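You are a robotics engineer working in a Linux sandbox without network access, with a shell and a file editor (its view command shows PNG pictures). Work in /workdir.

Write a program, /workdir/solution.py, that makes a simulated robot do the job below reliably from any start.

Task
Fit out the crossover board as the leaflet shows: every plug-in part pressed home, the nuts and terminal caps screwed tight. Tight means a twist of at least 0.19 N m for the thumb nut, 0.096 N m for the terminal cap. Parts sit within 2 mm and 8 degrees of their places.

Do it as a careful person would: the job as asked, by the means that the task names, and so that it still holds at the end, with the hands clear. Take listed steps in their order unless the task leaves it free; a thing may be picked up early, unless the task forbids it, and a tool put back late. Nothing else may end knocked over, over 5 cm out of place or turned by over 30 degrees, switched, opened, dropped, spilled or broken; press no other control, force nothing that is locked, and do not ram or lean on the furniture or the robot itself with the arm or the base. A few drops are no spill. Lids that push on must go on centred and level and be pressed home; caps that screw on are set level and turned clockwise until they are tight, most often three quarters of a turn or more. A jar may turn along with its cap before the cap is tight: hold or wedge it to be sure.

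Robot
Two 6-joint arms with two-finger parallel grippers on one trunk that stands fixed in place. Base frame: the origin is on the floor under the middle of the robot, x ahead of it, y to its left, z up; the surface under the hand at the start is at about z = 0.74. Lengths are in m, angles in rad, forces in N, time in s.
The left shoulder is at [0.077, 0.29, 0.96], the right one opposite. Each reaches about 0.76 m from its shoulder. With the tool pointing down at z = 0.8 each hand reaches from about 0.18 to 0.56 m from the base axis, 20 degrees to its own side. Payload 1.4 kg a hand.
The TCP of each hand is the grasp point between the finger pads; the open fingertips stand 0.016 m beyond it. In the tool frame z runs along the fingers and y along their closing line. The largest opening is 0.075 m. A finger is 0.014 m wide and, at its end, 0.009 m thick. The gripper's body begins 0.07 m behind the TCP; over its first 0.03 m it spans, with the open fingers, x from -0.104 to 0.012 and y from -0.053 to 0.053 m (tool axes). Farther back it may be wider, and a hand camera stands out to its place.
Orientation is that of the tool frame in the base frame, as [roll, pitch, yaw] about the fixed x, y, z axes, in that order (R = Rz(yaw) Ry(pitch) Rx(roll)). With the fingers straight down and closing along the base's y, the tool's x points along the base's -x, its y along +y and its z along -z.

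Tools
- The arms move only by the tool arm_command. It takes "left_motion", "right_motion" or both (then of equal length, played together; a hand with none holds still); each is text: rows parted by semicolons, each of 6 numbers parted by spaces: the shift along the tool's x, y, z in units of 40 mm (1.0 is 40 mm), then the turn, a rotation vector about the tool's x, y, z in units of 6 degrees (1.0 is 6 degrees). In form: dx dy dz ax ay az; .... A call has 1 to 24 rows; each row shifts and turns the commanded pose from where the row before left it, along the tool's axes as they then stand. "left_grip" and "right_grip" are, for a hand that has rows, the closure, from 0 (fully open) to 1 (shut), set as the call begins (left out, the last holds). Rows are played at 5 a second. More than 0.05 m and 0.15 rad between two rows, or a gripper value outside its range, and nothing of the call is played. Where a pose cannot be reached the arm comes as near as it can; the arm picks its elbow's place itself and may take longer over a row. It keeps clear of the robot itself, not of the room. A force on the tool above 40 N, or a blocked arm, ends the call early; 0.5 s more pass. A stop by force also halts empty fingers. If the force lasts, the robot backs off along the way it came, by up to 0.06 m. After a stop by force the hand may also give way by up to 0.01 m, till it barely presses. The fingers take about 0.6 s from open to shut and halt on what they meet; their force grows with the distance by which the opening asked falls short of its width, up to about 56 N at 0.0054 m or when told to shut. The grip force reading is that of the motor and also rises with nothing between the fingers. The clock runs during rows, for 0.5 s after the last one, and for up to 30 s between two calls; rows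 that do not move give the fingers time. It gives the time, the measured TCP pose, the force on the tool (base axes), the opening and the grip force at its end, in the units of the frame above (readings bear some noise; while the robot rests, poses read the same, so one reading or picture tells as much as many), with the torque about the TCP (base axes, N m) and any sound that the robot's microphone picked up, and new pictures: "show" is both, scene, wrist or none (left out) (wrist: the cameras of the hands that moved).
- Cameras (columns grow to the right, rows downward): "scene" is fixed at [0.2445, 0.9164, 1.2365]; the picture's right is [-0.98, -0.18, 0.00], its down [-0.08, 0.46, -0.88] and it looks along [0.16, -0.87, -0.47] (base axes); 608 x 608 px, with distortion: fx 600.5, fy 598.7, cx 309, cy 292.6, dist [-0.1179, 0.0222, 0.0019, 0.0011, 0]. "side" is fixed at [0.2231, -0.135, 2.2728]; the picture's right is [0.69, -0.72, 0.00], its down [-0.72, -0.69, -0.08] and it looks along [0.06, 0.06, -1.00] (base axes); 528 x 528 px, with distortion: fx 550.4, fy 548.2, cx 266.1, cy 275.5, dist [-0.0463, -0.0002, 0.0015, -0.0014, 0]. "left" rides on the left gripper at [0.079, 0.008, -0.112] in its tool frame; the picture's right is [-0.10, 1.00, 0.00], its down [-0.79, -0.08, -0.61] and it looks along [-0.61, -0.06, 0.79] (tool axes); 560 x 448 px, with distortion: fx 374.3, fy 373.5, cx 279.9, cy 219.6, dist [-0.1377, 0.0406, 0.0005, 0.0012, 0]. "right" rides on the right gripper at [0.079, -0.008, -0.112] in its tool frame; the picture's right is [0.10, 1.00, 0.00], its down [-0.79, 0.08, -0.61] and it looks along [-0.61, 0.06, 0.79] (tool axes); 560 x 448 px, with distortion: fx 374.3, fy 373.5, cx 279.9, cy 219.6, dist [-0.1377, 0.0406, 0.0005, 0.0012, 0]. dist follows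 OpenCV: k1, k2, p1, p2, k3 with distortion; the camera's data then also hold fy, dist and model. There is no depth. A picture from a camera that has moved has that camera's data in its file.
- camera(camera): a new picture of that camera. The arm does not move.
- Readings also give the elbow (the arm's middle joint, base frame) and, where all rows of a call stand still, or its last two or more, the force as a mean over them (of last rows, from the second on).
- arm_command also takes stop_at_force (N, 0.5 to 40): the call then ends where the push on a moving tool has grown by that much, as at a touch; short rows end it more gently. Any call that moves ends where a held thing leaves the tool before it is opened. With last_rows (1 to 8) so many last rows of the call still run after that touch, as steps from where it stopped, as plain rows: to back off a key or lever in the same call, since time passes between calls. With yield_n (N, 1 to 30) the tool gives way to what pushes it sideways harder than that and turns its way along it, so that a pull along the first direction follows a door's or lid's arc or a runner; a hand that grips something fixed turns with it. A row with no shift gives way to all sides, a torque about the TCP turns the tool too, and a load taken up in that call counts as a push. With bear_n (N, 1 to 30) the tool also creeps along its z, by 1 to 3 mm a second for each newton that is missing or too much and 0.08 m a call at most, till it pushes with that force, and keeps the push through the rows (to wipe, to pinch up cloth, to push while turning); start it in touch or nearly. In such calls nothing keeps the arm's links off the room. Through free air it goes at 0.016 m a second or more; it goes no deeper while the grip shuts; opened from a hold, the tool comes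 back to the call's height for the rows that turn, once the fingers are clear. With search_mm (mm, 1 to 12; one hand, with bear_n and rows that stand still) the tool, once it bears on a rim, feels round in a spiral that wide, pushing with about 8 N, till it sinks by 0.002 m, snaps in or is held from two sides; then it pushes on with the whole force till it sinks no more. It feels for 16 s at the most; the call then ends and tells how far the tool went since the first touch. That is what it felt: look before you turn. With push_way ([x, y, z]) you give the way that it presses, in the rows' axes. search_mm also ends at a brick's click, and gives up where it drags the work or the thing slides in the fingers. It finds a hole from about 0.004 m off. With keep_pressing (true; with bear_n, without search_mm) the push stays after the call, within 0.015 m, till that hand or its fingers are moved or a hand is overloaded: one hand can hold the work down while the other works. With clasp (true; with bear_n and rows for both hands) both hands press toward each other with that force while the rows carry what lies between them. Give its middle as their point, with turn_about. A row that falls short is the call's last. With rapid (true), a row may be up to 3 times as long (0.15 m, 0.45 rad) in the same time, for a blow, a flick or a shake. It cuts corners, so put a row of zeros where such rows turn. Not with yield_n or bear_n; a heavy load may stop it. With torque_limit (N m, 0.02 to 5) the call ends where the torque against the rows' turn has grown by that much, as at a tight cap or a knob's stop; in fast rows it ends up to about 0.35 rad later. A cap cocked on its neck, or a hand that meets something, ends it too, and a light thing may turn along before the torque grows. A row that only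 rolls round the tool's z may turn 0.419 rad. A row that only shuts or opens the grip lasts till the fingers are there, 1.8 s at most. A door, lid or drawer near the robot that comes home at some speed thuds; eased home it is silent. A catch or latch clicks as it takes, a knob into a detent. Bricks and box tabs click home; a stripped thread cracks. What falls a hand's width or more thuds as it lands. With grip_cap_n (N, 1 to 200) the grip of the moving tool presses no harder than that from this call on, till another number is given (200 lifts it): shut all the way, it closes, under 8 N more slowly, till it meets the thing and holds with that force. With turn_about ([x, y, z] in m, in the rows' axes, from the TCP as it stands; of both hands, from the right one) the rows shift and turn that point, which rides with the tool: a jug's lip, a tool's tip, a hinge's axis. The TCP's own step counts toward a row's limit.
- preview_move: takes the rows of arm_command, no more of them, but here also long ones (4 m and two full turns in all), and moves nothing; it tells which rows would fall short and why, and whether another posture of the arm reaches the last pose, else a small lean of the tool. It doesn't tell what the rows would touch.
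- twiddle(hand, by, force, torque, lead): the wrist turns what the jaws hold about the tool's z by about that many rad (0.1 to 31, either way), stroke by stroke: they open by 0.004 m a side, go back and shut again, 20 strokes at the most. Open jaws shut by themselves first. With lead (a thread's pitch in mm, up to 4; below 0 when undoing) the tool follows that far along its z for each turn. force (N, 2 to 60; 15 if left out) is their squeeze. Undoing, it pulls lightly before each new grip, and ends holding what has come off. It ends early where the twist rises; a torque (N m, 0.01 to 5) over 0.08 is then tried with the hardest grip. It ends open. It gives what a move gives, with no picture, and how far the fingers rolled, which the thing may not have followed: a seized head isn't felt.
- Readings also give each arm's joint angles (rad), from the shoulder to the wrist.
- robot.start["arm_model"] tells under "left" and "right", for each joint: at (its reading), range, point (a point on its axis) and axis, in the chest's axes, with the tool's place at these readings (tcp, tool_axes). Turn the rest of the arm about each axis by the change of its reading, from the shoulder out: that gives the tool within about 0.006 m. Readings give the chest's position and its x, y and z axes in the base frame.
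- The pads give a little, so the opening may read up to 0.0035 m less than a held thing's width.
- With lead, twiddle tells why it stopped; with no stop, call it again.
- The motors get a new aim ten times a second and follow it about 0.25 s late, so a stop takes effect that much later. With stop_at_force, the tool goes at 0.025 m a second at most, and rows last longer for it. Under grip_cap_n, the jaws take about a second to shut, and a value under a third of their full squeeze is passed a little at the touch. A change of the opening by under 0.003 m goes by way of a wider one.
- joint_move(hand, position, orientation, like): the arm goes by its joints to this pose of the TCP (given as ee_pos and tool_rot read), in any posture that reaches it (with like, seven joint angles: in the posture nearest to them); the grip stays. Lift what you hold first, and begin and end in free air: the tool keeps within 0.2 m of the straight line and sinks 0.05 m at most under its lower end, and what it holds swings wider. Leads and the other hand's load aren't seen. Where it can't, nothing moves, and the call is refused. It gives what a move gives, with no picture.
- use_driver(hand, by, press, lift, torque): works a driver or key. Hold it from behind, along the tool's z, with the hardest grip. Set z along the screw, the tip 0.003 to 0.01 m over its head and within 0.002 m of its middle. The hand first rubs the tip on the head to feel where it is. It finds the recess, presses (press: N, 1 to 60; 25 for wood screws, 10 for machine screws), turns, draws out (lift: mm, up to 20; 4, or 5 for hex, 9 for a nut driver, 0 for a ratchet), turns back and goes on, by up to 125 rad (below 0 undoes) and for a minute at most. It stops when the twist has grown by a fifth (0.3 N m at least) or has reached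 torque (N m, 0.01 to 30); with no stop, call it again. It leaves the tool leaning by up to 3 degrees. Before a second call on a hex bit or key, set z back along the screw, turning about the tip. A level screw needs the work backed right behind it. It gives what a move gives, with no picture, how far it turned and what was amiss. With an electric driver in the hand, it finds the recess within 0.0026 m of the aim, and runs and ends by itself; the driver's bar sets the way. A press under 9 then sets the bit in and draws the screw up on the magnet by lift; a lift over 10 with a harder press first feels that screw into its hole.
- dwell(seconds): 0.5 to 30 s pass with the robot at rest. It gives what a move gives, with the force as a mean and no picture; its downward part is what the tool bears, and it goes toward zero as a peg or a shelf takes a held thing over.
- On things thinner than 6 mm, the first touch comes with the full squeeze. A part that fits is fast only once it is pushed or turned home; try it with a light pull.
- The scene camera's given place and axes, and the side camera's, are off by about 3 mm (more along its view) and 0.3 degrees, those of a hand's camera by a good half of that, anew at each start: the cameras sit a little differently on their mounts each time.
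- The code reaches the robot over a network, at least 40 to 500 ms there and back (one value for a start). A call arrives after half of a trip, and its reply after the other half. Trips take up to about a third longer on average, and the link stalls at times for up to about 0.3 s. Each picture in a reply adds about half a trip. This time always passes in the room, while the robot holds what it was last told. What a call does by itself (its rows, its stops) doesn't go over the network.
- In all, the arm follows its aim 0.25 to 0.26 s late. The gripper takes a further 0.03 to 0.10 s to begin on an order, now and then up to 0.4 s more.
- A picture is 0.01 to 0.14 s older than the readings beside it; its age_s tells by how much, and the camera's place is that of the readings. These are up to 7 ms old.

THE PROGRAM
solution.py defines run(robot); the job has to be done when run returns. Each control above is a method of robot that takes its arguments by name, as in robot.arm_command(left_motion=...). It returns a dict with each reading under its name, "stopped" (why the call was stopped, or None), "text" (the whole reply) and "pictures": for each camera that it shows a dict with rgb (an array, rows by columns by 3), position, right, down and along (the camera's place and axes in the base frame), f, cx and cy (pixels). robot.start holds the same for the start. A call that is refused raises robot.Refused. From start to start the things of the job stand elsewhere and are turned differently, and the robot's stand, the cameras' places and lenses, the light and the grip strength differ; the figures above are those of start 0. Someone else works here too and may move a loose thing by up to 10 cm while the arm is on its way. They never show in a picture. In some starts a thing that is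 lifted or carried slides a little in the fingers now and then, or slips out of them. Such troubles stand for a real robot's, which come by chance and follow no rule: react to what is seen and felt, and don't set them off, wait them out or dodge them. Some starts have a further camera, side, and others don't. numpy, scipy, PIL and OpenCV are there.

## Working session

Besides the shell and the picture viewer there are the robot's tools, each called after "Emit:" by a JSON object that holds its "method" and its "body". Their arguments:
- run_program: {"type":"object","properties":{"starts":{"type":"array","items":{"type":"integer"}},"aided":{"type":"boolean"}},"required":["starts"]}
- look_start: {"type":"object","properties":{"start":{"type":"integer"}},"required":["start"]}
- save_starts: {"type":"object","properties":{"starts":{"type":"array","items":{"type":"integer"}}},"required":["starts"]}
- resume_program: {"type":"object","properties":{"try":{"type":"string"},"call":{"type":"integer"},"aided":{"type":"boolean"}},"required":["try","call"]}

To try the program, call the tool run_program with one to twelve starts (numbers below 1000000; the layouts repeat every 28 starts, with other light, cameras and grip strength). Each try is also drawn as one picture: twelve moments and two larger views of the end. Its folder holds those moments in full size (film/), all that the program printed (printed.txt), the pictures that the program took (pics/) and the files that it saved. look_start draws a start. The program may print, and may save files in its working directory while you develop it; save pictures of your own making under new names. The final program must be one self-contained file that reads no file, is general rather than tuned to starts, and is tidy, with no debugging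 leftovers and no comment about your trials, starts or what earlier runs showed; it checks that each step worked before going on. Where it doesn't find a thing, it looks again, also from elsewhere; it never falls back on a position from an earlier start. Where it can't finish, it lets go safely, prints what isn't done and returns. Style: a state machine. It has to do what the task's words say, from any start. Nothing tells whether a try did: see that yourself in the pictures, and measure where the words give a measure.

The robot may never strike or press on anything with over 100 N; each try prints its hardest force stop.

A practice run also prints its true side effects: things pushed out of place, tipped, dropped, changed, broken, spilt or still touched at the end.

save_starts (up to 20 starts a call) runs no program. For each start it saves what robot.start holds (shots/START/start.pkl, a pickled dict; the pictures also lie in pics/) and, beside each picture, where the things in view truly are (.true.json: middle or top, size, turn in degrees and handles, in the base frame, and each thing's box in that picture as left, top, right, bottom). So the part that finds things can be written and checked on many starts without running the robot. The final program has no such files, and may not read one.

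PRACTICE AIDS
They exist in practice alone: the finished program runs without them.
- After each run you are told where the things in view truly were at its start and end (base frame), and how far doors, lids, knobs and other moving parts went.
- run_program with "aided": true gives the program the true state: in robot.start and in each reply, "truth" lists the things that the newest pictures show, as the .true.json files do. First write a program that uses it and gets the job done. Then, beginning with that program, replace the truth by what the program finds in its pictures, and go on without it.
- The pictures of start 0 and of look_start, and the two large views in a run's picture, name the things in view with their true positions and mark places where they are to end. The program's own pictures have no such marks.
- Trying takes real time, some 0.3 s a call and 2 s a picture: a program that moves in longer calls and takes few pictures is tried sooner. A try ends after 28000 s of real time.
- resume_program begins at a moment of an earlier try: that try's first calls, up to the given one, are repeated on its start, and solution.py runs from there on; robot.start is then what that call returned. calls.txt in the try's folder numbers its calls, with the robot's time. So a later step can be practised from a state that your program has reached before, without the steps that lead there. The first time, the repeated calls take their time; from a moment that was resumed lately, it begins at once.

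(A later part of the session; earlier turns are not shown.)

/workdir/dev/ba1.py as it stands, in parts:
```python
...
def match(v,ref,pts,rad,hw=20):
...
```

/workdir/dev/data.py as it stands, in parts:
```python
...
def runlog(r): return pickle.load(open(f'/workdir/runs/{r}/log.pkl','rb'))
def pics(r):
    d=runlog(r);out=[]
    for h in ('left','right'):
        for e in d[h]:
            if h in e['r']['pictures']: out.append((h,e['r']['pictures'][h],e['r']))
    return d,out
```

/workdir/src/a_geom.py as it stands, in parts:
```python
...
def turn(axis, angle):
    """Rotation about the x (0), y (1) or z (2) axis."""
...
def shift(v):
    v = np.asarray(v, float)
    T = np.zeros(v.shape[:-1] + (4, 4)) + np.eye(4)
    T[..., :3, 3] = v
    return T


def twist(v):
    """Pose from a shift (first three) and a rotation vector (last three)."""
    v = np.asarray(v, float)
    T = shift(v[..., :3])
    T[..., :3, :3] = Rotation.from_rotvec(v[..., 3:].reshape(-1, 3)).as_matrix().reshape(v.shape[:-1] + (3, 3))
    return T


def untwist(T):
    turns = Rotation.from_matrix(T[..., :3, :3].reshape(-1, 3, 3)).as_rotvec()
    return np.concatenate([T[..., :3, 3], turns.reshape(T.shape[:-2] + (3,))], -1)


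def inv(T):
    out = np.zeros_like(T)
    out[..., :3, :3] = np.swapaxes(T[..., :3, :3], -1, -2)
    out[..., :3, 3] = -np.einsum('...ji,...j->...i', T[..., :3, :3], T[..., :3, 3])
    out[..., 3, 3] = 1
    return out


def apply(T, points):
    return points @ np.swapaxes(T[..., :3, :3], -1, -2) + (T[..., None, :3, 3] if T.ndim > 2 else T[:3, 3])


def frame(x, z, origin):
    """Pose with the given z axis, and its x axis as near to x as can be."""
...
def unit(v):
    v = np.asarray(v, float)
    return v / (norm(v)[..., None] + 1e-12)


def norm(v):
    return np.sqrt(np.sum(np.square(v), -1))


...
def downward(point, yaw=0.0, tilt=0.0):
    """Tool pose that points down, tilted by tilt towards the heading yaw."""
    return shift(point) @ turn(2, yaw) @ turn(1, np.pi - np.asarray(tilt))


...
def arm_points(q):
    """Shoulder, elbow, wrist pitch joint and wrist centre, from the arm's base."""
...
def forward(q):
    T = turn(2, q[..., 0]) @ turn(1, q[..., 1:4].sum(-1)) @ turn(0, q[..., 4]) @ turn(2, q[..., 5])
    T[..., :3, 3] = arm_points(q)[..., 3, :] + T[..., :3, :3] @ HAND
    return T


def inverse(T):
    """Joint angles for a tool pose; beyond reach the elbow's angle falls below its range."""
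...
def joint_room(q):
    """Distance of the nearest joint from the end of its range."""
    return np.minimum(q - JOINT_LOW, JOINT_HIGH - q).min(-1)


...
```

View /workdir/start0/pics/000_scene.png

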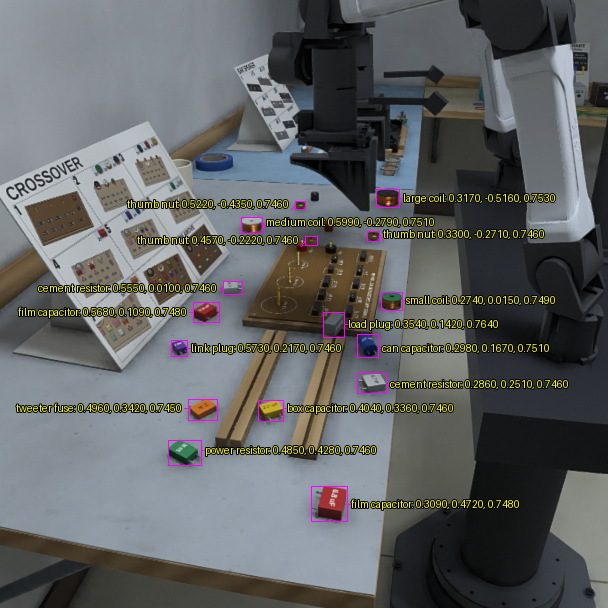

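```bash
cd /workdir && cat dev/kcal2.py dev/cam.py dev/mont.py dev/data.py dev/t_track.py; ls runs/005_start0 runs/005_start0/pics | head -40; ls shots/0 shots/0/pics; cat shots/0/pics/*scene*.true.json | head -c 2500
```

```text
import sys;sys.path.insert(0,'../src')
from a_geom import *
import pickle
from scipy.optimize import least_squares
np.set_printoptions(precision=2,suppress=True,linewidth=200)
V,M=pickle.load(open('ba3.pkl','rb'))
def T4(R,p): T=np.eye(4);T[:3,:3]=R;T[:3,3]=p;return T
def rd(r,h): return T4(Rotation.from_euler('xyz',r[h+'_tool_rot']).as_matrix(),np.array(r[h+'_ee_pos'])*1e3)
BASE={'left':shift([60,300,960]),'right':shift([60,-300,960])}
def orthon(T):
    u,s,v=np.linalg.svd(T[:3,:3]);T=T.copy();T[:3,:3]=u@v;return T
for i,v in enumerate(V):
    T=rd(v['r'],v['h']);v['q']=inverse(inv(BASE[v['h']])@T);p=v['p']
    v['mount']=inv(T)@orthon(T4(np.array([p['right'],p['down'],p['along']]).T,p['position']*1e3))
    v['T']=orthon(T4(v['R'].T,v['C']*1e3));v['s']=np.sign(v['q']-V[i-1]['q'])*(V[i-1]['h']==v['h']) if i else np.zeros(6)
    v['F']=np.r_[v['r'][v['h']+'_wrist_force'],v['r'][v['h']+'_wrist_torque']]
if __name__=='__main__':
  for run in ('005_start0','005_start1','005_start9','005_start3'):
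    W={h:[v for v in V if v['run']==run and v.get('ok') and v['n']>=25 and v['h']==h] for h in BASE}
    D={h:{k:np.array([v[k] for v in W[h]]) for k in('q','s','T','mount')} for h in BASE}
    print(run,[ (D[h]['mount'][:,:3,3].mean(0),D[h]['mount'][:,:3,3].std(0)) for h in BASE])
    for mode in ('o','og','ogp','ogps','ogpl','ogpb'):
        def f(x):
            o=[];B=shift(W['left'][0]['B']*1e3+x[:3])@turn(2,x[3]*DEG);pr=[]
            for k,h in enumerate(BASE):
                y=x[4+k*60:64+k*60];d=D[h];q=d['q']+y[:6]*DEG
                if 'g' in mode:q=q+y[12:18]*DEG*weight_torques(d['q'])
                if 'p' in mode:q=q+y[18:24]*DEG*d['s']
                if 's' in mode:q=q+y[24:30]*DEG*np.sin(d['q'])+y[30:36]*DEG*np.cos(d['q'])
                T=forward(q)
                if 'l' in mode:
                    P=arm_points(q);T[:,:3,3]+=unit(P[:,1]-P[:,0])*y[36]+unit(P[:,2]-P[:,1])*y[37]+unit(P[:,3]-P[:,2])*y[38]+turn(2,q[:,0])[:,:3,1]*y[39]+turn(2,q[:,0])[:,:3,0]*y[40]
                if 'b' in mode: T=twist(y[42:48]*[1,1,1,DEG/3,DEG/3,DEG/3])@T
                T=BASE[h]@T
                e=untwist(inv(T)@B@d['T']@inv(shift(y[6:9])@d['mount']@twist(np.r_[0,0,0,y[9:12]*DEG])))
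                e[:,:3]=np.einsum('nij,nj->ni',T[:,:3,:3],e[:,:3]);e[:,3:]*=200
                o.append(e);pr.append(y*0.5/np.r_[[3]*6,[2]*3,[0.2]*3,[1]*12,[1]*12,[2]*24])
            return np.r_[np.concatenate(o).ravel(),np.ravel(pr)]
        s=least_squares(f,np.zeros(124),loss='soft_l1',max_nfev=12);x=s.x;e=s.fun[:-120].reshape(-1,6);r=np.sqrt((e**2).mean(0))
        print(' ',mode,r[:3],r[3:]/200/DEG,W['left'][0]['B']*1e3+x[:3],x[3].round(2),'g',x[17:21],x[77:81],'p',x[22:28] if mode=='ogp' else '')
import numpy as np, cv2, pickle, json
def load(s): return pickle.load(open(f'/workdir/shots/{s}/start.pkl','rb'))
def camR(p): return np.array([p['right'],p['down'],p['along']],float)
def proj(p,X,R=None,C=None):
    R=camR(p) if R is None else R; C=np.array(p['position']) if C is None else C
    c=(np.asarray(X)-C)@R.T
    x=c[...,0]/c[...,2];y=c[...,1]/c[...,2]
    k1,k2,p1,p2,k3=p['dist'];r2=x*x+y*y
    g=1+k1*r2+k2*r2*r2
    u=p['f']*(x*g+2*p1*x*y+p2*(r2+2*x*x))+p['cx'];v=p['fy']*(y*g+p1*(r2+2*y*y)+2*p2*x*y)+p['cy']
    bad=(c[...,2]<=0.005)|(r2>1.5)
    return np.stack([np.where(bad,-1e3,u),np.where(bad,-1e3,v)],-1)
def ortho(p,x0,x1,y0,y1,z,res,R=None,C=None):
    xs=np.arange(x1,x0,-res);ys=np.arange(y1,y0,-res)
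    X=np.stack(np.broadcast_arrays(xs[:,None],ys[None,:],z),-1)
    uv=proj(p,X,R,C).astype(np.float32)
    return cv2.remap(p['rgb'],uv[...,0],uv[...,1],cv2.INTER_CUBIC)
def loadpic(f):
    p=json.load(open(f[:-4]+'.json'));p['rgb']=cv2.imread(f)[...,::-1].copy();return p
import sys,cv2,numpy as np
def mont(files,out,cols=3,scale=1.0,crop=None):
    ims=[]
    for f in files:
        im=cv2.imread(f) if isinstance(f,str) else f
        if crop: im=im[crop[1]:crop[3],crop[0]:crop[2]]
        if scale!=1: im=cv2.resize(im,None,fx=scale,fy=scale,interpolation=cv2.INTER_CUBIC if scale>1 else cv2.INTER_AREA)
        im=im.copy()
        if isinstance(f,str): cv2.putText(im,f.split('/')[-1][:-4],(3,14),0,0.5,(0,255,255),1)
        ims.append(im)
    h=max(i.shape[0] for i in ims);w=max(i.shape[1] for i in ims)
    rows=(len(ims)+cols-1)//cols
    o=np.zeros((rows*h,min(cols,len(ims))*w,3),np.uint8)
    for k,i in enumerate(ims): o[k//cols*h:k//cols*h+i.shape[0],k%cols*w:k%cols*w+i.shape[1]]=i
    cv2.imwrite(out,o)
if __name__=='__main__':
    import argparse
    a=argparse.ArgumentParser();a.add_argument('f',nargs='+');a.add_argument('-c',type=int,default=3);a.add_argument('-s',type=float,default=1);a.add_argument('-o',default='/workdir/dev/t.png');a.add_argument('--crop',type=int,nargs=4)
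    a=a.parse_args();mont(a.f,a.o,a.c,a.s,a.crop)
import pickle,numpy as np
def runlog(r): return pickle.load(open(f'/workdir/runs/{r}/log.pkl','rb'))
def pics(r):
    d=runlog(r);out=[]
    for h in ('left','right'):
        for e in d[h]:
            if h in e['r']['pictures']: out.append((h,e['r']['pictures'][h],e['r']))
    return d,out
from kcal2 import *
from c_view import *
import time
rng=np.random.default_rng(0);E=[];t=time.time();fail=0
for v in V[::2]:
    if not v.get('ok'):continue
    w=View(v['p'],v['T']@shift([0,0,150])@twist(rng.normal(size=6)*np.array([1,1,1,.004,.004,.004]))@shift([0,0,-150]));w.free=1-M[v['h']]
    r=track_board(w,FITTINGS,1.5)
    if r is None: fail+=1;continue
    e=untwist(inv(v['T']@shift([0,0,150]))@r[0]@shift([0,0,150]));E.append(np.r_[e[:3],e[3:]/DEG,r[2],r[3],np.sqrt(np.diag(np.linalg.inv(r[1]+1e-9*np.eye(6))))[:3]])
E=np.array(E);print(fail,len(E),(time.time()-t)/len(E));print(E.mean(0),E.std(0),np.abs(E).max(0),sep='\n')
t=time.time();ok=[]
for v in V[::4]:
    if not v.get('ok'):continue
    w=View(v['p'],shift(-v['B']*1e3+rng.uniform(-70,70,3)*[1,1,0])@camera_pose(v['p']));w.free=1-M[v['h']]
    G=search_board(w,120,np.array([-5,-2.5,0,2.5,5])*DEG);res=None
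    for k,g in enumerate(G[:4]):
        w.pose=g;res=track_board(w,FITTINGS,8)
        if res is not None:break
    e0=norm(untwist(inv(v['T']@shift([0,0,200]))@G[0]@shift([0,0,200]))[:3])
    ok.append((round(e0),k,None if res is None else round(norm((res[0]-v['T'])[:3,3]),1)))
print(ok,(time.time()-t)/len(ok))
runs/005_start0:
calls.txt
film
film.png
log.pkl
pics
printed.txt
solution.py

runs/005_start0/pics:
000_left.json
000_left.png
000_right.json
000_right.png
000_scene.json
000_scene.png
000_side.json
000_side.png
004_left.json
004_left.png
005_left.json
005_left.png
007_left.json
007_left.png
008_left.json
008_left.png
009_left.json
009_left.png
010_left.json
010_left.png
012_left.json
012_left.png
013_left.json
013_left.png
014_left.json
014_left.png
016_left.json
016_left.png
017_left.json
017_left.png
shots/0:
pics
start.pkl

shots/0/pics:
000_left.json
000_left.png
000_left.true.json
000_right.json
000_right.png
000_right.true.json
000_scene.json
000_scene.png
000_scene.true.json
000_side.json
000_side.png
000_side.true.json
{"time_s": 0.0, "things": [{"name": "large coil", "centre": [0.317, -0.516, 0.753], "size": [0.056, 0.056, 0.026], "yaw": -157.0, "tilt": 0, "foot_top_z": [0.74, 0.766], "box": [376, 189, 399, 207]}, {"name": "medium coil", "centre": [0.599, -0.279, 0.751], "size": [0.044, 0.044, 0.022], "yaw": -36.0, "tilt": 0, "foot_top_z": [0.74, 0.762], "box": [241, 217, 262, 233]}, {"name": "small coil", "centre": [0.274, 0.015, 0.749], "size": [0.034, 0.034, 0.018], "yaw": 57.0, "tilt": 0, "foot_top_z": [0.74, 0.758], "box": [381, 292, 402, 310]}, {"name": "film capacitor", "centre": [0.568, 0.109, 0.748], "size": [0.031, 0.016, 0.033], "yaw": -114.0, "tilt": 90, "foot_top_z": [0.74, 0.756], "box": [193, 302, 219, 322]}, {"name": "box capacitor", "centre":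 [0.404, 0.336, 0.746], "size": [0.026, 0.013, 0.028], "yaw": 35.0, "tilt": 90, "foot_top_z": [0.74, 0.753], "box": [258, 400, 283, 421]}, {"name": "film capacitor", "centre": [0.309, 0.472, 0.748], "size": [0.031, 0.016, 0.033], "yaw": -93.0, "tilt": 90, "foot_top_z": [0.74, 0.756], "box": [311, 486, 347, 521]}, {"name": "can capacitor", "centre": [0.298, 0.167, 0.751], "size": [0.022, 0.022, 0.04], "yaw": 23.0, "tilt": 90, "foot_top_z": [0.74, 0.762], "box": [357, 334, 378, 357]}, {"name": "cement resistor", "centre": [0.555, 0.01, 0.746], "size": [0.026, 0.012, 0.034], "yaw": 111.0, "tilt": 90, "foot_top_z": [0.74, 0.752], "box": [223, 281, 242, 294]}, {"name": "power resistor", "centre": [0.485, 0.428, 0.746], "size": [0.02, 0.012, 0.038], "yaw": 67.0, "tilt": 90, "foot_top_z": [0.74, 0.752], "box": [168, 440, 201, 465]}, {"name": "cement resistor", "centre": [0.286, 0.251, 0.746], "size": [0.026, 0.012, 0.034], "yaw": -66.0, "tilt": 90, "foot_top_z": [0.74, 0.752], "box": [357, 373, 386, 393]}, {"name": "tweeter fuse", "centre": [0.496, 0.342, 0.745], "size": [0.029, 0.01, 0.028], "yaw": -126.0, "tilt": 90, "foot_top_z": [0.74, 0.75], "box": [188, 399, 217, 420]}, {"name": "link plug", "centre": [0.573, 0.217, 0.746], "size": [0.016, 0.012, 0.03], "yaw": 45.0, "tilt": 90, "foot_top_z": [0.74, 0.752], "box": [171, 340, 187, 356]}, {"name": "load plug", "centre": [0.354, 0.142, 0.764], "size": [0.036, 0.018, 0.03], "yaw": -105.0, "tilt": 0, "foot_top_z": [0.749, 0.779], "box": [323, 312, 344, 337]}, {"name": "thumb nut", "centre": [0.522, -0.435, 0.746], "size": [0.026, 0.026, 0.013], "yaw": 71.0, "tilt": 0, "foot_top_z": [0.74, 0.753], "box": [295, 201, 305, 209]}, {"name": "thumb nut", "centre": [0.33, -0.271, 
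```

```bash
cd /workdir && python dev/mont.py runs/005_start0/pics/000_left.png runs/005_start0/pics/008_left.png runs/005_start0/pics/014_left.png runs/005_start0/pics/017_left.png -c 2 -s 1.5; ls runs/005_start0/pics/*.png | wc -l; ls runs/002_start1 runs/002_start1/pics runs/004_start0/pics
```

```text
66
runs/002_start1:
pics

runs/002_start1/pics:
000_left.json
000_left.png
000_right.json
000_right.png
000_scene.json
000_scene.png
000_side.json
000_side.png

runs/004_start0/pics:
000_left.json
000_left.png
000_right.json
000_right.png
000_scene.json
000_scene.png
000_side.json
000_side.png
007_left.json
007_left.png
009_left.json
009_left.png
011_left.json
011_left.png
013_left.json
013_left.png
016_left.json
016_left.png
019_left.json
019_left.png
021_left.json
021_left.png
025_left.json
025_left.png
027_left.json
027_left.png
031_left.json
031_left.png
033_left.json
033_left.png
035_left.json
035_left.png
039_left.json
039_left.png
```

View /workdir/dev/t.png

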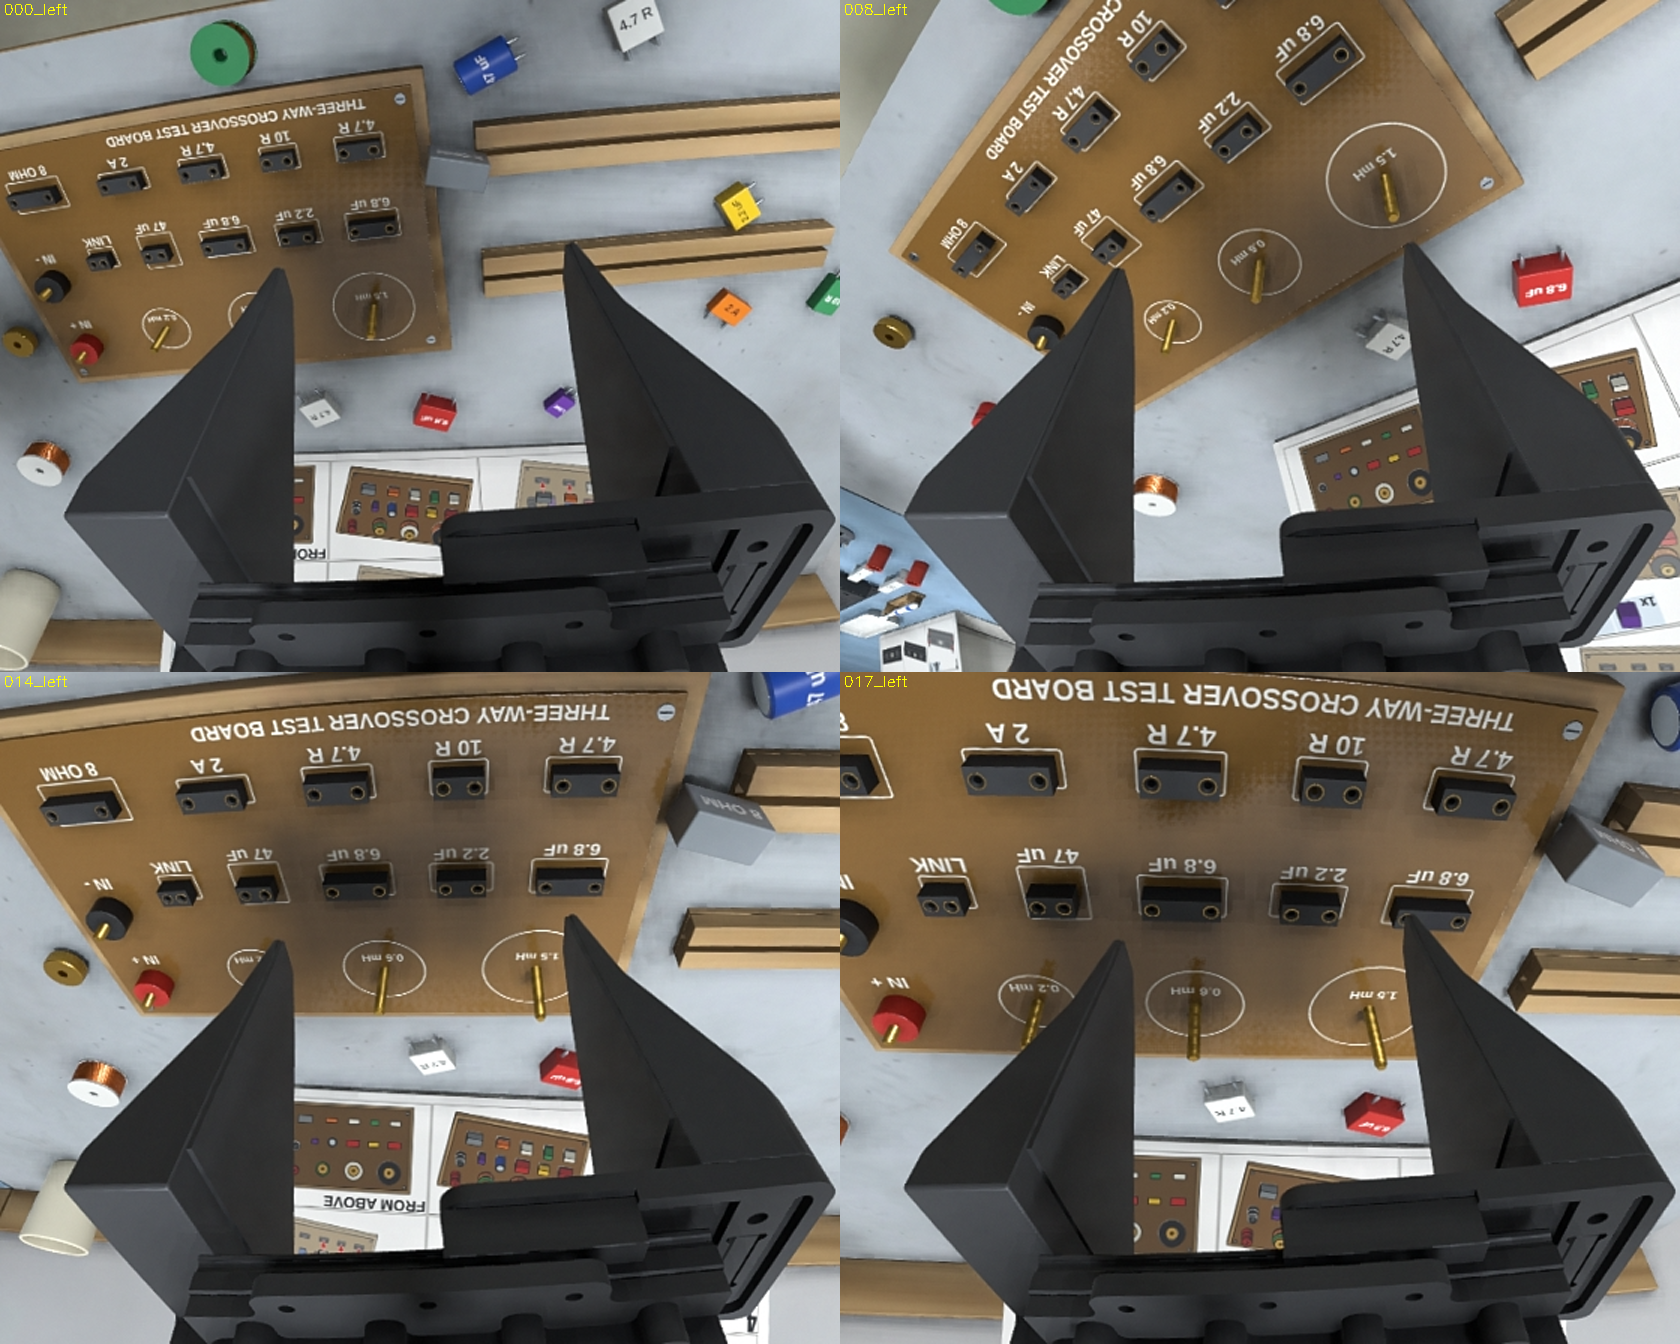

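```bash
cd /workdir/dev && cat > lag.py <<'E'
import sys;sys.path.insert(0,'../src')
from a_geom import *
from data import *
np.set_printoptions(precision=2,suppress=True,linewidth=200)
def T4(R,p): T=np.eye(4);T[:3,:3]=R;T[:3,3]=p;return T
def rd(r,h): return T4(Rotation.from_euler('xyz',r[h+'_tool_rot']).as_matrix(),np.array(r[h+'_ee_pos'])*1e3)
BASE={'left':shift([60,300,960]),'right':shift([60,-300,960])}
def jac(q):
    T=forward(q+np.vstack([np.zeros(6),np.eye(6)*1e-5]));J=np.zeros((6,6))
    J[:3]=(T[1:,:3,3]-T[0,:3,3]).T/1e-5/1000;J[3:]=Rotation.from_matrix(T[1:,:3,:3]@T[0,:3,:3].T).as_rotvec().T/1e-5
    return J
for run in ('005_start0','005_start1','005_start9','005_start3'):
  d=runlog(run)
  for h in BASE:
    A=[];B=[];S=[];Q=[];pq=None
    for e in d[h]:
        r=e['r'];q=inverse(inv(BASE[h])@rd(r,h));qc=inverse(inv(BASE[h])@T4(e['cmd'][1],e['cmd'][0]*1e3))
        F=np.r_[r.get(h+'_mean force',r[h+'_wrist_force']),r[h+'_wrist_torque']]
        if pq is not None and abs(qc-q).max()<0.04: A.append(qc-q);B.append(jac(q).T@F);S.append(q-pq);Q.append(q)
        pq=q
    A=np.array(A);B=np.array(B);S=np.array(S)
    k=[np.polyfit(A[:,j],B[:,j],1) for j in range(6)]
    print(run,h,len(A),'k',np.array(k)[:,0],'res',np.array([(B[:,j]-np.polyval(k[j],A[:,j])).std() for j in range(6)]))
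    m=abs(S)>0.03
    print('   +',np.array([A[m[:,j]&(S[:,j]>0),j].mean() for j in range(6)])*1e3,np.array([A[m[:,j]&(S[:,j]>0),j].std() for j in range(6)])*1e3,'-',np.array([A[m[:,j]&(S[:,j]<0),j].mean() for j in range(6)])*1e3,np.array([A[m[:,j]&(S[:,j]<0),j].std() for j in range(6)])*1e3)
print(r[h+'_ee_pos'],r[h+'_tool_rot'],r[h+'_joint angles'],r[h+'_wrist_force'],r[h+'_wrist_torque'],r.keys())
E
python lag.py; tail -30 ../runs/004_start0/printed.txt | cut -c1-600
```

```text
005_start0 left 32 k [-20.45   8.83 -16.86 -13.25   0.71  -1.94] res [0.23 0.35 0.62 0.46 0.1  0.07]
   + [4.13 2.69 3.73 3.71 6.05 5.67] [2.16 4.2  5.86 4.01 2.61 1.66] - [-0.29 -6.46 -1.54 -4.42 -2.13 -0.22] [1.35 3.78 7.52 4.18 2.62 2.78]
005_start0 right 32 k [-14.15   6.23 -36.01   5.33  -1.52  -3.53] res [0.2  0.27 0.58 0.45 0.09 0.06]
   + [3.97 7.48 5.13 6.58 3.95 5.37] [1.32 3.31 4.39 2.99 1.71 3.14] - [-1.84 -6.83 -5.94 -1.41 -3.84 -5.21] [1.25 3.33 4.84 5.19 1.76 3.49]
005_start1 left 32 k [ 30.88  -0.3  -20.46  -4.45  -4.56  -0.43] res [0.25 0.38 0.66 0.49 0.09 0.07]
   + [0.72 9.07 1.47 6.18 3.46 1.52] [2.17 4.69 7.33 6.18 2.01 2.49] - [-2.72 -2.39 -7.63 -1.62 -4.9  -6.35] [2.28 3.95 8.06 4.42 2.09 2.57]
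005_start1 right 32 k [  1.82   6.37  -5.8  -15.96  -2.07  -0.11] res [0.29 0.45 0.78 0.56 0.1  0.08]
   + [2.72 2.8  6.01 4.24 5.26 5.51] [1.73 6.11 4.99 4.93 2.53 2.1 ] - [-2.78 -7.87  0.66 -5.99 -4.67 -6.53] [ 1.8   2.74 11.73  7.29  1.75  2.48]
005_start9 left 32 k [ -2.48  19.85 -48.8    5.7   -0.6   -3.14] res [0.24 0.32 0.64 0.5  0.11 0.07]
   + [-0.16  8.52  6.02  3.01  3.31  1.61] [2.97 4.04 5.22 3.94 1.72 3.86] - [-5.02 -6.5  -6.51 -6.16 -4.75 -7.2 ] [3.86 4.18 6.65 4.7  2.82 3.3 ]
005_start9 right 32 k [-14.78   9.92 -25.29   9.95   0.2   -2.75] res [0.27 0.34 0.56 0.45 0.11 0.06]
   + [3.08 6.7  7.86 2.77 4.5  5.6 ] [1.18 4.95 7.36 6.61 2.45 1.89] - [-2.43 -8.42 -5.93 -5.87 -5.19 -2.67] [2.25 4.58 9.27 3.13 3.41 3.3 ]
005_start3 left 31 k [ -4.81  16.33 -34.92  19.78   1.28   3.28] res [0.22 0.37 0.82 0.64 0.08 0.09]
   + [ 2.76 11.12 -0.71  9.09  4.38  3.81] [1.5  5.15 6.59 5.89 1.54 3.45] - [ -1.65  -5.28 -12.64  -3.29  -3.2   -5.52] [2.71 4.37 9.34 6.15 1.62 3.63]
005_start3 right 32 k [ -8.12  13.69 -47.15  44.68  -5.66  -3.55] res [0.2  0.32 0.61 0.49 0.09 0.08]
   + [2.36 6.14 9.54 2.25 4.88 4.37] [1.7  4.39 6.91 4.94 2.11 3.39] - [-1.97 -8.01 -4.51 -2.65 -6.   -5.34] [2.14 5.31 8.05 5.63 2.62 3.28]
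[0.2802, -0.4468, 0.9771] [3.136, -0.002, -3.136] [-0.51, 0.119, 0.0, 1.712, 1.316, 1.566, -0.515] [-1.5, 2.0, -1.1] [0.02, -0.08, 0.0] dict_keys(['stopped', 'clock', 'left_ee_pos', 'left_tool_rot', 'left_wrist_force', 'left_wrist_torque', 'left_grip_width', 'left_grasp_force', 'left_joint angles', 'left_elbow', 'right_ee_pos', 'right_tool_rot', 'right_wrist_force', 'right_wrist_torque', 'right_grip_width', 'right_grasp_force', 'right_joint angles', 'right_elbow', "right joints allow a turn about the tool's z of", 'chest position', 'chest axes', 'truth', 'pictures'])
left cmd [0.56 0.08 0.88] err mm [-9.6  0.7  7.6] deg [-0.19 -3.11  0.15] F [-2.7, 1.8, 0.0] w 0.0749 q [0.428, 1.192, 0.0, 0.326, 1.332, 1.696, 0.412] None t 8.1 real 0.6
pic 0.6727457046508789 ['stopped', 'text', 'taken', 'truth', 'pictures']
left cmd [ 0.56 -0.    0.88] err mm [-18.7  82.7  -5.8] deg [ 1.05 -0.32 19.63] F [-0.8, 0.4, 0.1] w 0.0749 q [0.429, 1.225, 0.0, 0.311, 1.372, 1.695, 0.405] None t 9.1 real 0.4
pic 0.6056666374206543 ['stopped', 'text', 'taken', 'truth', 'pictures']
left cmd [0.42 0.1  0.83] err mm [-35.2  28.6   0. ] deg [-0.13 -2.3  18.99] F [3.2, -0.6, -0.7] w 0.0749 q [0.436, 0.597, 0.0, 1.649, 0.86, 1.592, 0.508] None t 11.0 real 0.7
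pic 0.661048173904419 ['stopped', 'text', 'taken', 'truth', 'pictures']
left cmd [0.39 0.1  0.8 ] err mm [-32.8  19.8  -2.2] deg [-0.12 -2.24 19.22] F [4.0, -1.8, -1.1] w 0.0749 q [0.489, 0.588, 0.0, 1.812, 0.71, 1.592, 0.56] None t 12.2 real 0.4
pic 0.8116793632507324 ['stopped', 'text', 'taken', 'truth', 'pictures']
left cmd [0.42 0.1  0.85] err mm [-39.8  29.1  -4.6] deg [ 0.16 -1.75 19.22] F [-3.0, 1.3, -0.7] w 0.0749 q [0.44, 0.567, 0.0, 1.632, 0.918, 1.59, 0.513] None t 13.4 real 0.4
left cmd [0.42 0.   0.83] err mm [-3.7 36.1  2.3] deg [-0.59 -2.2  19.21] F [-5.1, 3.3, 0.0] w 0.0749 q [0.583, 0.878, 0.0, 1.15, 1.079, 1.588, 0.656] None t 14.8 real 0.5
pic 0.7783067226409912 ['stopped', 'text', 'taken', 'truth', 'pictures']
left cmd [0.39 0.   0.8 ] err mm [ 0.2 26.3 -2.6] deg [-0.12 -1.49 19.27] F [3.8, -4.1, -1.3] w 0.0749 q [0.632, 0.869, 0.0, 1.314, 0.937, 1.588, 0.707] None t 15.9 real 0.4
pic 0.7408144474029541 ['stopped', 'text', 'taken', 'truth', 'pictures']
left cmd [0.42 0.   0.85] err mm [-5.6 32.3  1.6] deg [-0.62 -1.96 19.21] F [-4.6, 3.4, -0.5] w 0.0749 q [0.592, 0.866, 0.0, 1.094, 1.148, 1.588, 0.665] None t 17.1 real 0.4
left cmd [ 0.42 -0.06  0.83] err mm [19.4 36.1  5.4] deg [-1.38 -2.59 19.19] F [-4.1, 3.6, -0.3] w 0.0749 q [0.654, 1.232, 0.0, 0.459, 1.401, 1.588, 0.726] None t 18.2 real 0.5
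pic 0.9149725437164307 ['stopped', 'text', 'taken', 'truth', 'pictures']
left cmd [ 0.39 -0.06  0.8 ] err mm [19.6 28.  -0.6] deg [-0.36 -1.59 19.21] F [7.3, -5.5, -1.0] w 0.0749 q [0.702, 1.121, 0.0, 0.827, 1.173, 1.588, 0.773] None t 19.4 real 0.4
pic 0.7021641731262207 ['stopped', 'text', 'taken', 'truth', 'pictures']
left cmd [ 0.42 -0.06  0.85] err mm [27.7 26.3  2.1] deg [-3.77 -4.8  19.34] F [-2.4, 1.8, -0.6] w 0.0749 q [0.658, 1.264, 0.0, 0.326, 1.445, 1.588, 0.733] None t 20.5 real 0.5
left cmd [0.4  0.33 0.85] err mm [-111.3    8.5   -2.6] deg [-0.3  -1.92 18.87] F [2.0, 0.7, -0.1] w 0.0749 q [-0.195, 0.127, 0.0, 2.239, 0.744, 1.566, 0.134] None t 23.9 real 1.1
pic 1.013679027557373 ['stopped', 'text', 'taken', 'truth', 'pictures']
left cmd [0.4  0.33 0.79] err mm [-107.9    9.6    0. ] deg [-0.29 -2.67 18.98] F [0.4, 0.2, 1.6] w 0.0749 q [-0.197, 0.278, 0.0, 2.337, 0.48, 1.566, 0.134] None t 25.0 real 0.4
pic 0.7116150856018066 ['stopped', 'text', 'taken', 'truth', 'pictures']
left cmd [0.4  0.33 0.79] err mm [-109.3    9.5   -1.4] deg [-0.23 -2.26 19.27] F [-0.4, -0.2, 0.6] w 0.0 q [-0.199, 0.284, 0.0, 2.337, 0.48, 1.566, 0.138] None t 27.1 real 0.7
pic 0.7620084285736084 ['stopped', 'text', 'taken', 'truth', 'pictures']
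left cmd [0.31 0.17 0.85] err mm [-55.5 -11.7  -5.9] deg [-0.46 -1.6  19.33] F [-1.6, 1.3, -1.6] w 0.0752 q [0.501, 0.113, 0.0, 2.271, 0.731, 1.581, 0.838] None t 29.3 real 0.7
left cmd [0.3  0.17 0.79] err mm [-50.3 -15.9  -3.4] deg [-0.87 -1.96 19.15] F [-0.7, 0.5, 0.8] w 0.0752 q [0.524, 0.26, 0.0, 2.386, 0.461, 1.581, 0.859] None t 30.5 real 0.7
pic 0.829866886138916 ['stopped', 'text', 'taken', 'truth', 'pictures']
left cmd [0.3  0.17 0.9 ] err mm [-57.8 -15.5  -6.9] deg [-0.38 -1.41 19.11] F [0.5, 1.2, -1.2] w 0.0752 q [0.538, -0.007, 0.0, 2.18, 0.946, 1.581, 0.871] None t 32.0 real 0.5
{'stopped': None, 'text': 'left hand would fall short: row 2 (row 2: joint 4 at its end (1 is at the shoulder); short by 0.905 m and 0.0 rad; no clear posture reaches the last pose from here)', 'left hand would fall short': 'row 2 (row 2: joint 4 at its end (1 is at the shoulder); short by 0.905 m and 0.0 rad; no clear posture reaches the last pose from here)', 'truth': [{'name': 'large coil', 'centre': [0.317, -0.516, 0.753], 'size': [0.056, 0.056, 0.026], 'yaw': -157.0, 'tilt': 0, 'foot_top_z': [0.74, 0.766]}, {'name': 'medium coil', 'centre': [0.599, -0.279, 0.751], 'size': [0.044, 0.044, 0
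```

```bash
cd /workdir && df -h . | tail -1 && rm dev/ba1.pkl dev/ba2.pkl dev/mos0.npy && head -12 runs/005_start0/calls.txt | cut -c1-200 && cat runs/005_start0/pics/004_left.json && python - <<'E'
import sys;sys.path.insert(0,'dev')
from data import *
import cv2
d,o=pics('005_start0')
im=cv2.imread('runs/005_start0/pics/004_left.png')[...,::-1]
print([np.abs(im.astype(int)-p['rgb']).max() for h,p,r in o[:3]]); print({k:v for k,v in o[0][1].items() if k!='rgb'})
E
sed -n 95,140p solution.py
```

```text
/dev/vda        252G  2.5G   79G   3% /
1 3.0 s arm_command
2 5.8 s arm_command
3 9.5 s arm_command
4 10.9 s arm_command
5 12.2 s arm_command
6 14.0 s arm_command
7 15.5 s arm_command
8 16.9 s arm_command
9 19.0 s arm_command
10 20.7 s arm_command
11 22.3 s arm_command
12 23.6 s arm_command
{"position": [0.356, 0.174, 0.987], "right": [0.8366, 0.5478, -0.0019], "down": [0.3853, -0.5859, 0.7129], "along": [0.3893, -0.5973, -0.7013], "f": 374.3, "cx": 279.9, "cy": 219.6, "fy": 373.5, "dist": [-0.1377, 0.0406, 0.0005, 0.0012, 0], "model": "radial", "age_s": 0.027}[np.int64(0), np.int64(237), np.int64(227)]
{'position': array([0.356, 0.174, 0.987]), 'right': array([ 0.8366,  0.5478, -0.0019]), 'down': array([ 0.3853, -0.5859,  0.7129]), 'along': array([ 0.3893, -0.5973, -0.7013]), 'f': 374.3, 'cx': 279.9, 'cy': 219.6, 'fy': 373.5, 'dist': array([-0.1377,  0.0406,  0.0005,  0.0012,  0.    ]), 'model': 'radial', 'age_s': 0.027}
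            if p[2]>0.83 and cam[2]>0.88 and cam[0]>0.2 and ok(h,p,R,0.06) and p[0]<B[0]+0.05: poses.append((p,R))
        cur=ik(h,a.p,a.R)
        while poses:
            i=int(np.argmin([np.abs(ik(h,*x)-cur).sum() for x in poses]));p,R=poses.pop(i);cur=ik(h,p,R)
            a.goj(p,R,hold=1,show='wrist')
            q,Q=pose(a.r,h)
            if np.linalg.norm(q-a.p)>0.015: print(a.r['text']);a.anchor()
        a.goj(a.p+[0,0,0.05],a.R) if ok(h,a.p+[0,0,0.05],a.R) else None
        a.goj(park[h],orient())
    r=robot.arm_command(left_motion='0 0 0 0 0 0',show='scene');r2=robot.camera(camera='side')
    pickle.dump(dict(B=B,left=A['left'].log,right=A['right'].log,start=robot.start,scene=r,side=r2),open('log.pkl','wb'))
```

```bash
cd /workdir && cat > dev/build.py <<'E'
import sys,re,glob,os
os.chdir('/workdir')
files=sorted(glob.glob('src/[a-z]_*.py'))
args=sys.argv[1:]
upto=[a for a in args if len(a)==1]
if upto: files=[f for f in files if f[4]<=upto[0]]
extra=[a for a in args if len(a)>1]
parts=[];imports=[]
head=open('src/head.txt').read() if os.path.exists('src/head.txt') else ''
for f in files+extra:
    body=[]
    for line in open(f).read().splitlines():
        if re.match(r'from ([a-z]_\w+|harness) import \*',line): continue
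        if re.match(r'(import|from) ',line):
            if line not in imports: imports.append(line)
            continue
        body.append(line)
    parts.append('\n'.join(body).strip('\n'))
std=[l for l in imports if not re.search('numpy|cv2|scipy',l)];ext=[l for l in imports if l not in std]
key=lambda l:(l.startswith('from'),l)
open('solution.py','w').write(head+'\n'.join(sorted(std,key=key))+'\n\n'+'\n'.join(sorted(ext,key=key))+'\n\n'+'\n\n\n'.join(parts)+'\n')
compile(open('solution.py').read(),'solution.py','exec')
print(len(open('solution.py').read().splitlines()),'lines')
E
cat > dev/harness.py <<'E'
import pickle
import time
import traceback
import sys
import numpy as np
np.set_printoptions(precision=2, suppress=True, linewidth=200)
LOGF = [None]


def log(*a):
    if LOGF[0] is None:
        LOGF[0] = open('log.txt', 'w')
    print(*a, file=LOGF[0], flush=True)


class Recorder:
    """Passes calls on to the robot and records them (pictures lie in pics/)."""

    def __init__(self, robot):
        self._robot = robot
        self.start = robot.start
        self.Refused = robot.Refused
        self.count = 0
        self.last = robot.start
        self._file = open('calls.pkl', 'wb')
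        self._save('start', {}, robot.start)

    def _save(self, name, args, reply):
        if isinstance(reply, dict):
            reply = dict(reply)
            reply['pictures'] = {k: {a: b for a, b in p.items() if a != 'rgb'} for k, p in reply.get('pictures', {}).items()}
        pickle.dump((name, args, reply), self._file)
        self._file.flush()

    def __getattr__(self, name):
        def call(**args):
            try:
                reply = getattr(self._robot, name)(**args)
            except self._robot.Refused as e:
                self._save(name, args, 'REFUSED ' + str(e))
                log('REFUSED', name, e)
                raise
            self.count += 1
            self.last = reply
            self._save(name, args, reply)
            return reply
        return call
E
cat > dev/rec.py <<'E'
import pickle,glob,cv2,os,numpy as np
def rundir(r):
    g=glob.glob(f'/workdir/runs/{r}');return g[0]
def calls(r,pictures=True):
    d=rundir(r);out=[];f=open(d+'/calls.pkl','rb')
    while True:
        try: out.append(pickle.load(f))
        except EOFError: break
    if pictures:
        files={}
        for p in sorted(glob.glob(d+'/pics/*.png'),key=lambda p:int(os.path.basename(p).split('_')[0])): files.setdefault(p[:-4].rsplit('_',1)[1],[]).append(p)
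        for n,a,rep in out:
            if isinstance(rep,dict):
                for k,p in rep['pictures'].items(): p['file']=files[k].pop(0)
    return out
def load(p):
    p=dict(p);p['rgb']=cv2.imread(p['file'])[...,::-1].copy();return p
E
cat > dev/exp1.py <<'E'
from harness import *
ARM_BASE = {'left': shift([60, 300, 960]), 'right': shift([60, -300, 960])}
def read_pose(r, h):
    T = shift(1000 * np.array(r[h + '_ee_pos'])); T[:3, :3] = Rotation.from_euler('xyz', r[h + '_tool_rot']).as_matrix(); return T
class Q:
    def __init__(s, robot):
        s.robot = robot; s.aim = {h: inverse(inv(ARM_BASE[h]) @ read_pose(robot.start, h)) for h in ARM_BASE}; s.q = dict(s.aim)
    def ik(s, h, T): return inverse(inv(ARM_BASE[h]) @ T)
    def go(s, targets, grips={}, n=None, hold=0, **kw):
        if n is None:
            n = 1
            while True:
                ok = True
                for h, q in targets.items():
                    T = forward(np.linspace(s.aim[h], q, n + 1)); d = untwist(inv(T[:-1]) @ T[1:])
                    ok &= norm(d[:, :3]).max() < 40 and norm(d[:, 3:]).max() < 0.13
                if ok: break
                n += 1
        rows = {}
        for h, q in targets.items():
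            T = forward(np.linspace(s.aim[h], q, n + 1)); rows[h] = np.vstack([untwist(inv(T[:-1]) @ T[1:]) / np.repeat([40, 6 * DEG], 3), np.zeros((hold, 6))]); s.aim[h] = q
        for k in range(0, n + hold, 24):
            a = {h + '_motion': ';'.join(' '.join('%.6f' % v for v in r) for r in rows[h][k:k + 24]) for h in rows}
            a.update({h + '_grip': g for h, g in grips.items()})
            r = s.robot.arm_command(**a, **{a: b for a, b in kw.items() if a != 'show' or k + 24 >= n + hold})
            if r['stopped']: log('STOP', r['text']); break
        for h in ARM_BASE: s.q[h] = s.ik(h, read_pose(r, h))
        return r
def run(robot):
    robot = Recorder(robot); m = Q(robot)
    r = robot.preview_move(left_motion='0 0 0 0 0 0'); log(r['text'])
    q0 = {'left': m.ik('left', downward([420, 120, 860], -0.4)), 'right': m.ik('right', downward([330, -250, 850], 0.9))}
    m.go(q0)
    for step, count, hold in ((0.003, 10, 0), (-0.003, 14, 0), (0.006, 8, 0), (-0.012, 5, 0), (0.0015, 22, 0)):
        for i in range(count):
            r = m.go({h: m.aim[h] + step for h in q0}, hold=hold)
            log(step, *[(m.aim[h] - q0[h])[:1] * 1e3 for h in q0], *[(m.q[h] - q0[h]) * 1e3 for h in q0])
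        r = m.go({h: m.aim[h] for h in q0}, hold=8)
        log('wait', *[(m.q[h] - q0[h]) * 1e3 for h in q0])
    # gripper pictures: the left camera looks at the right gripper
    mount = frame([-0.0975, 0.9952, 0], [-0.6094, -0.0597, 0.7906], [79, 8, -112])
    rng = np.random.default_rng(1)
    m.go({'left': m.ik('left', downward([330, 200, 980], -0.3)), 'right': m.ik('right', downward([330, -200, 980], 0.3))})
    for view, (d, centre) in enumerate([([0, 1, 0], -40), ([0, -1, 0], -40), ([1, 0, 0], -40), ([-1, 0, 0], -40), ([0, 0, 1], -40), ([0.7, 0, 0.7], -20), ([-0.7, 0, 0.7], -20), ([0, 0.7, 0.7], -20), ([0.7, 0.7, 0], -40), ([-0.7, 0.7, 0], -40)]):
        d = unit(d); best = None
        Rr = twist(np.c_[np.zeros((60000, 3)), Rotation.random(60000, random_state=view).as_rotvec()])
        Rr[:, :3, 3] = rng.uniform([300, -150, 880], [450, 60, 1050], (60000, 3))
        qr = m.ik('right', Rr); ok = joint_room(qr) > 0.15; Rr = Rr[ok]; qr = qr[ok]
        cam = frame([0.3, 0.5, 0.7], -d, np.array([0, 0, centre]) + d * 260)
        Ll = Rr @ cam @ turn(2, rng.uniform(-np.pi, np.pi, len(Rr))) @ turn(0, -0.2) @ inv(mount)
        ql = m.ik('left', Ll)
        ok = (joint_room(ql) > 0.15) & (Ll[:, 1, 3] > Rr[:, 1, 3] + 60) & (Ll[:, 2, 3] > 900) & (Ll[:, 0, 3] < 480) & (Ll[:, 0, 3] > 250) & (Rr[:, 2, 2] < 0.3) & (Ll[:, 2, 2] < 0.2)
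        wl = apply(ARM_BASE['left'], arm_points(ql))[:, 3]; wr = apply(ARM_BASE['right'], arm_points(qr))[:, 3]
        ok &= (wl[:, 1] > wr[:, 1] + 220) & (wl[:, 2] > 950) & (wr[:, 2] > 920)
        log(view, ok.sum())
        if not ok.any(): continue
        look = (Ll @ mount)[:, 2, 2]
        i = np.argmin(np.where(ok, look * 2 + 0.2 * (abs(ql - m.aim['left']).sum(1) + abs(qr - m.aim['right']).sum(1)), 99))
        r = m.go({'left': ql[i], 'right': qr[i]}, grips={'right': 0, 'left': 0}, hold=2, show='wrist')
        log((m.q['left'] - ql[i]) * 1e3, (m.q['right'] - qr[i]) * 1e3)
        r = m.go({'left': ql[i], 'right': qr[i]}, grips={'right': 1}, hold=4, show='wrist')
        m.go({'left': m.ik('left', downward([330, 200, 1000], -0.3)), 'right': m.ik('right', downward([330, -200, 1000], 0.3))}, grips={'right': 0})
    for g in (0, 0.25, 0.5, 0.75, 0.9, 1):
        m.go({'left': m.ik('left', downward([330, 420, 900], 0))}, grips={'left': g}, hold=4, show='wrist')
E
python dev/build.py c dev/harness.py dev/exp1.py
```

```text
584 lines
```

Emit:
{"method": "run_program", "body": {"starts": [0], "aided": true}}

```text
start 0: the program ran to its end; ended at 184 s after 104 calls; force stops 0; side effects: none; picture: runs/006_start0/film.png
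truly, at the start (base frame, m): large coil middle [0.317, -0.516, 0.753], turned -157.0 degrees; medium coil middle [0.599, -0.279, 0.751], turned -36.0 degrees; small coil middle [0.274, 0.015, 0.749], turned 57.0 degrees; film capacitor middle [0.568, 0.109, 0.748], turned -114.0 degrees; box capacitor middle [0.404, 0.336, 0.746], turned 35.0 degrees; film capacitor middle [0.309, 0.472, 0.748], turned -93.0 degrees; can capacitor middle [0.298, 0.167, 0.751], turned 23.0 degrees; cement resistor middle [0.555, 0.01, 0.746], turned 111.0 degrees; power resistor middle [0.485, 0.428, 0.746], turned 67.0 degrees; cement resistor middle [0.286, 0.251, 0.746], turned -66.0 degrees; tweeter fuse middle [0.496, 0.342, 0.745], turned -126.0 degrees; link plug middle [0.573, 0.217, 0.746], turned 45.0 degrees; load plug middle [0.354, 0.142, 0.764], turned -105.0 degrees; thumb nut middle [0.522, -0.435, 0.746], turned 71.0 degrees; thumb nut middle [0.33, -0.271, 0.746], turned -98.0 degrees; thumb nut middle [0.457, -0.222, 0.746], turned 87.0 degrees
truly, at the end (base frame, m): large coil middle [0.317, -0.516, 0.753], turned -157.0 degrees; medium coil middle [0.599, -0.279, 0.751], turned -36.0 degrees; small coil middle [0.274, 0.015, 0.749], turned 57.0 degrees; film capacitor middle [0.568, 0.109, 0.748], turned -114.0 degrees; box capacitor middle [0.404, 0.336, 0.746], turned 35.0 degrees; film capacitor middle [0.309, 0.472, 0.748], turned -93.0 degrees; can capacitor middle [0.298, 0.167, 0.751], turned 23.0 degrees; cement resistor middle [0.555, 0.01, 0.746], turned 111.0 degrees; power resistor middle [0.485, 0.428, 0.746], turned 67.0 degrees; cement resistor middle [0.286, 0.251, 0.746], turned -66.0 degrees; tweeter fuse middle [0.496, 0.342, 0.745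], turned -126.0 degrees; link plug middle [0.573, 0.217, 0.746], turned 45.0 degrees; load plug middle [0.354, 0.142, 0.764], turned -105.0 degrees; thumb nut middle [0.522, -0.435, 0.746], turned 71.0 degrees; thumb nut middle [0.33, -0.271, 0.746], turned -98.0 degrees; thumb nut middle [0.457, -0.222, 0.746], turned 87.0 degrees
```

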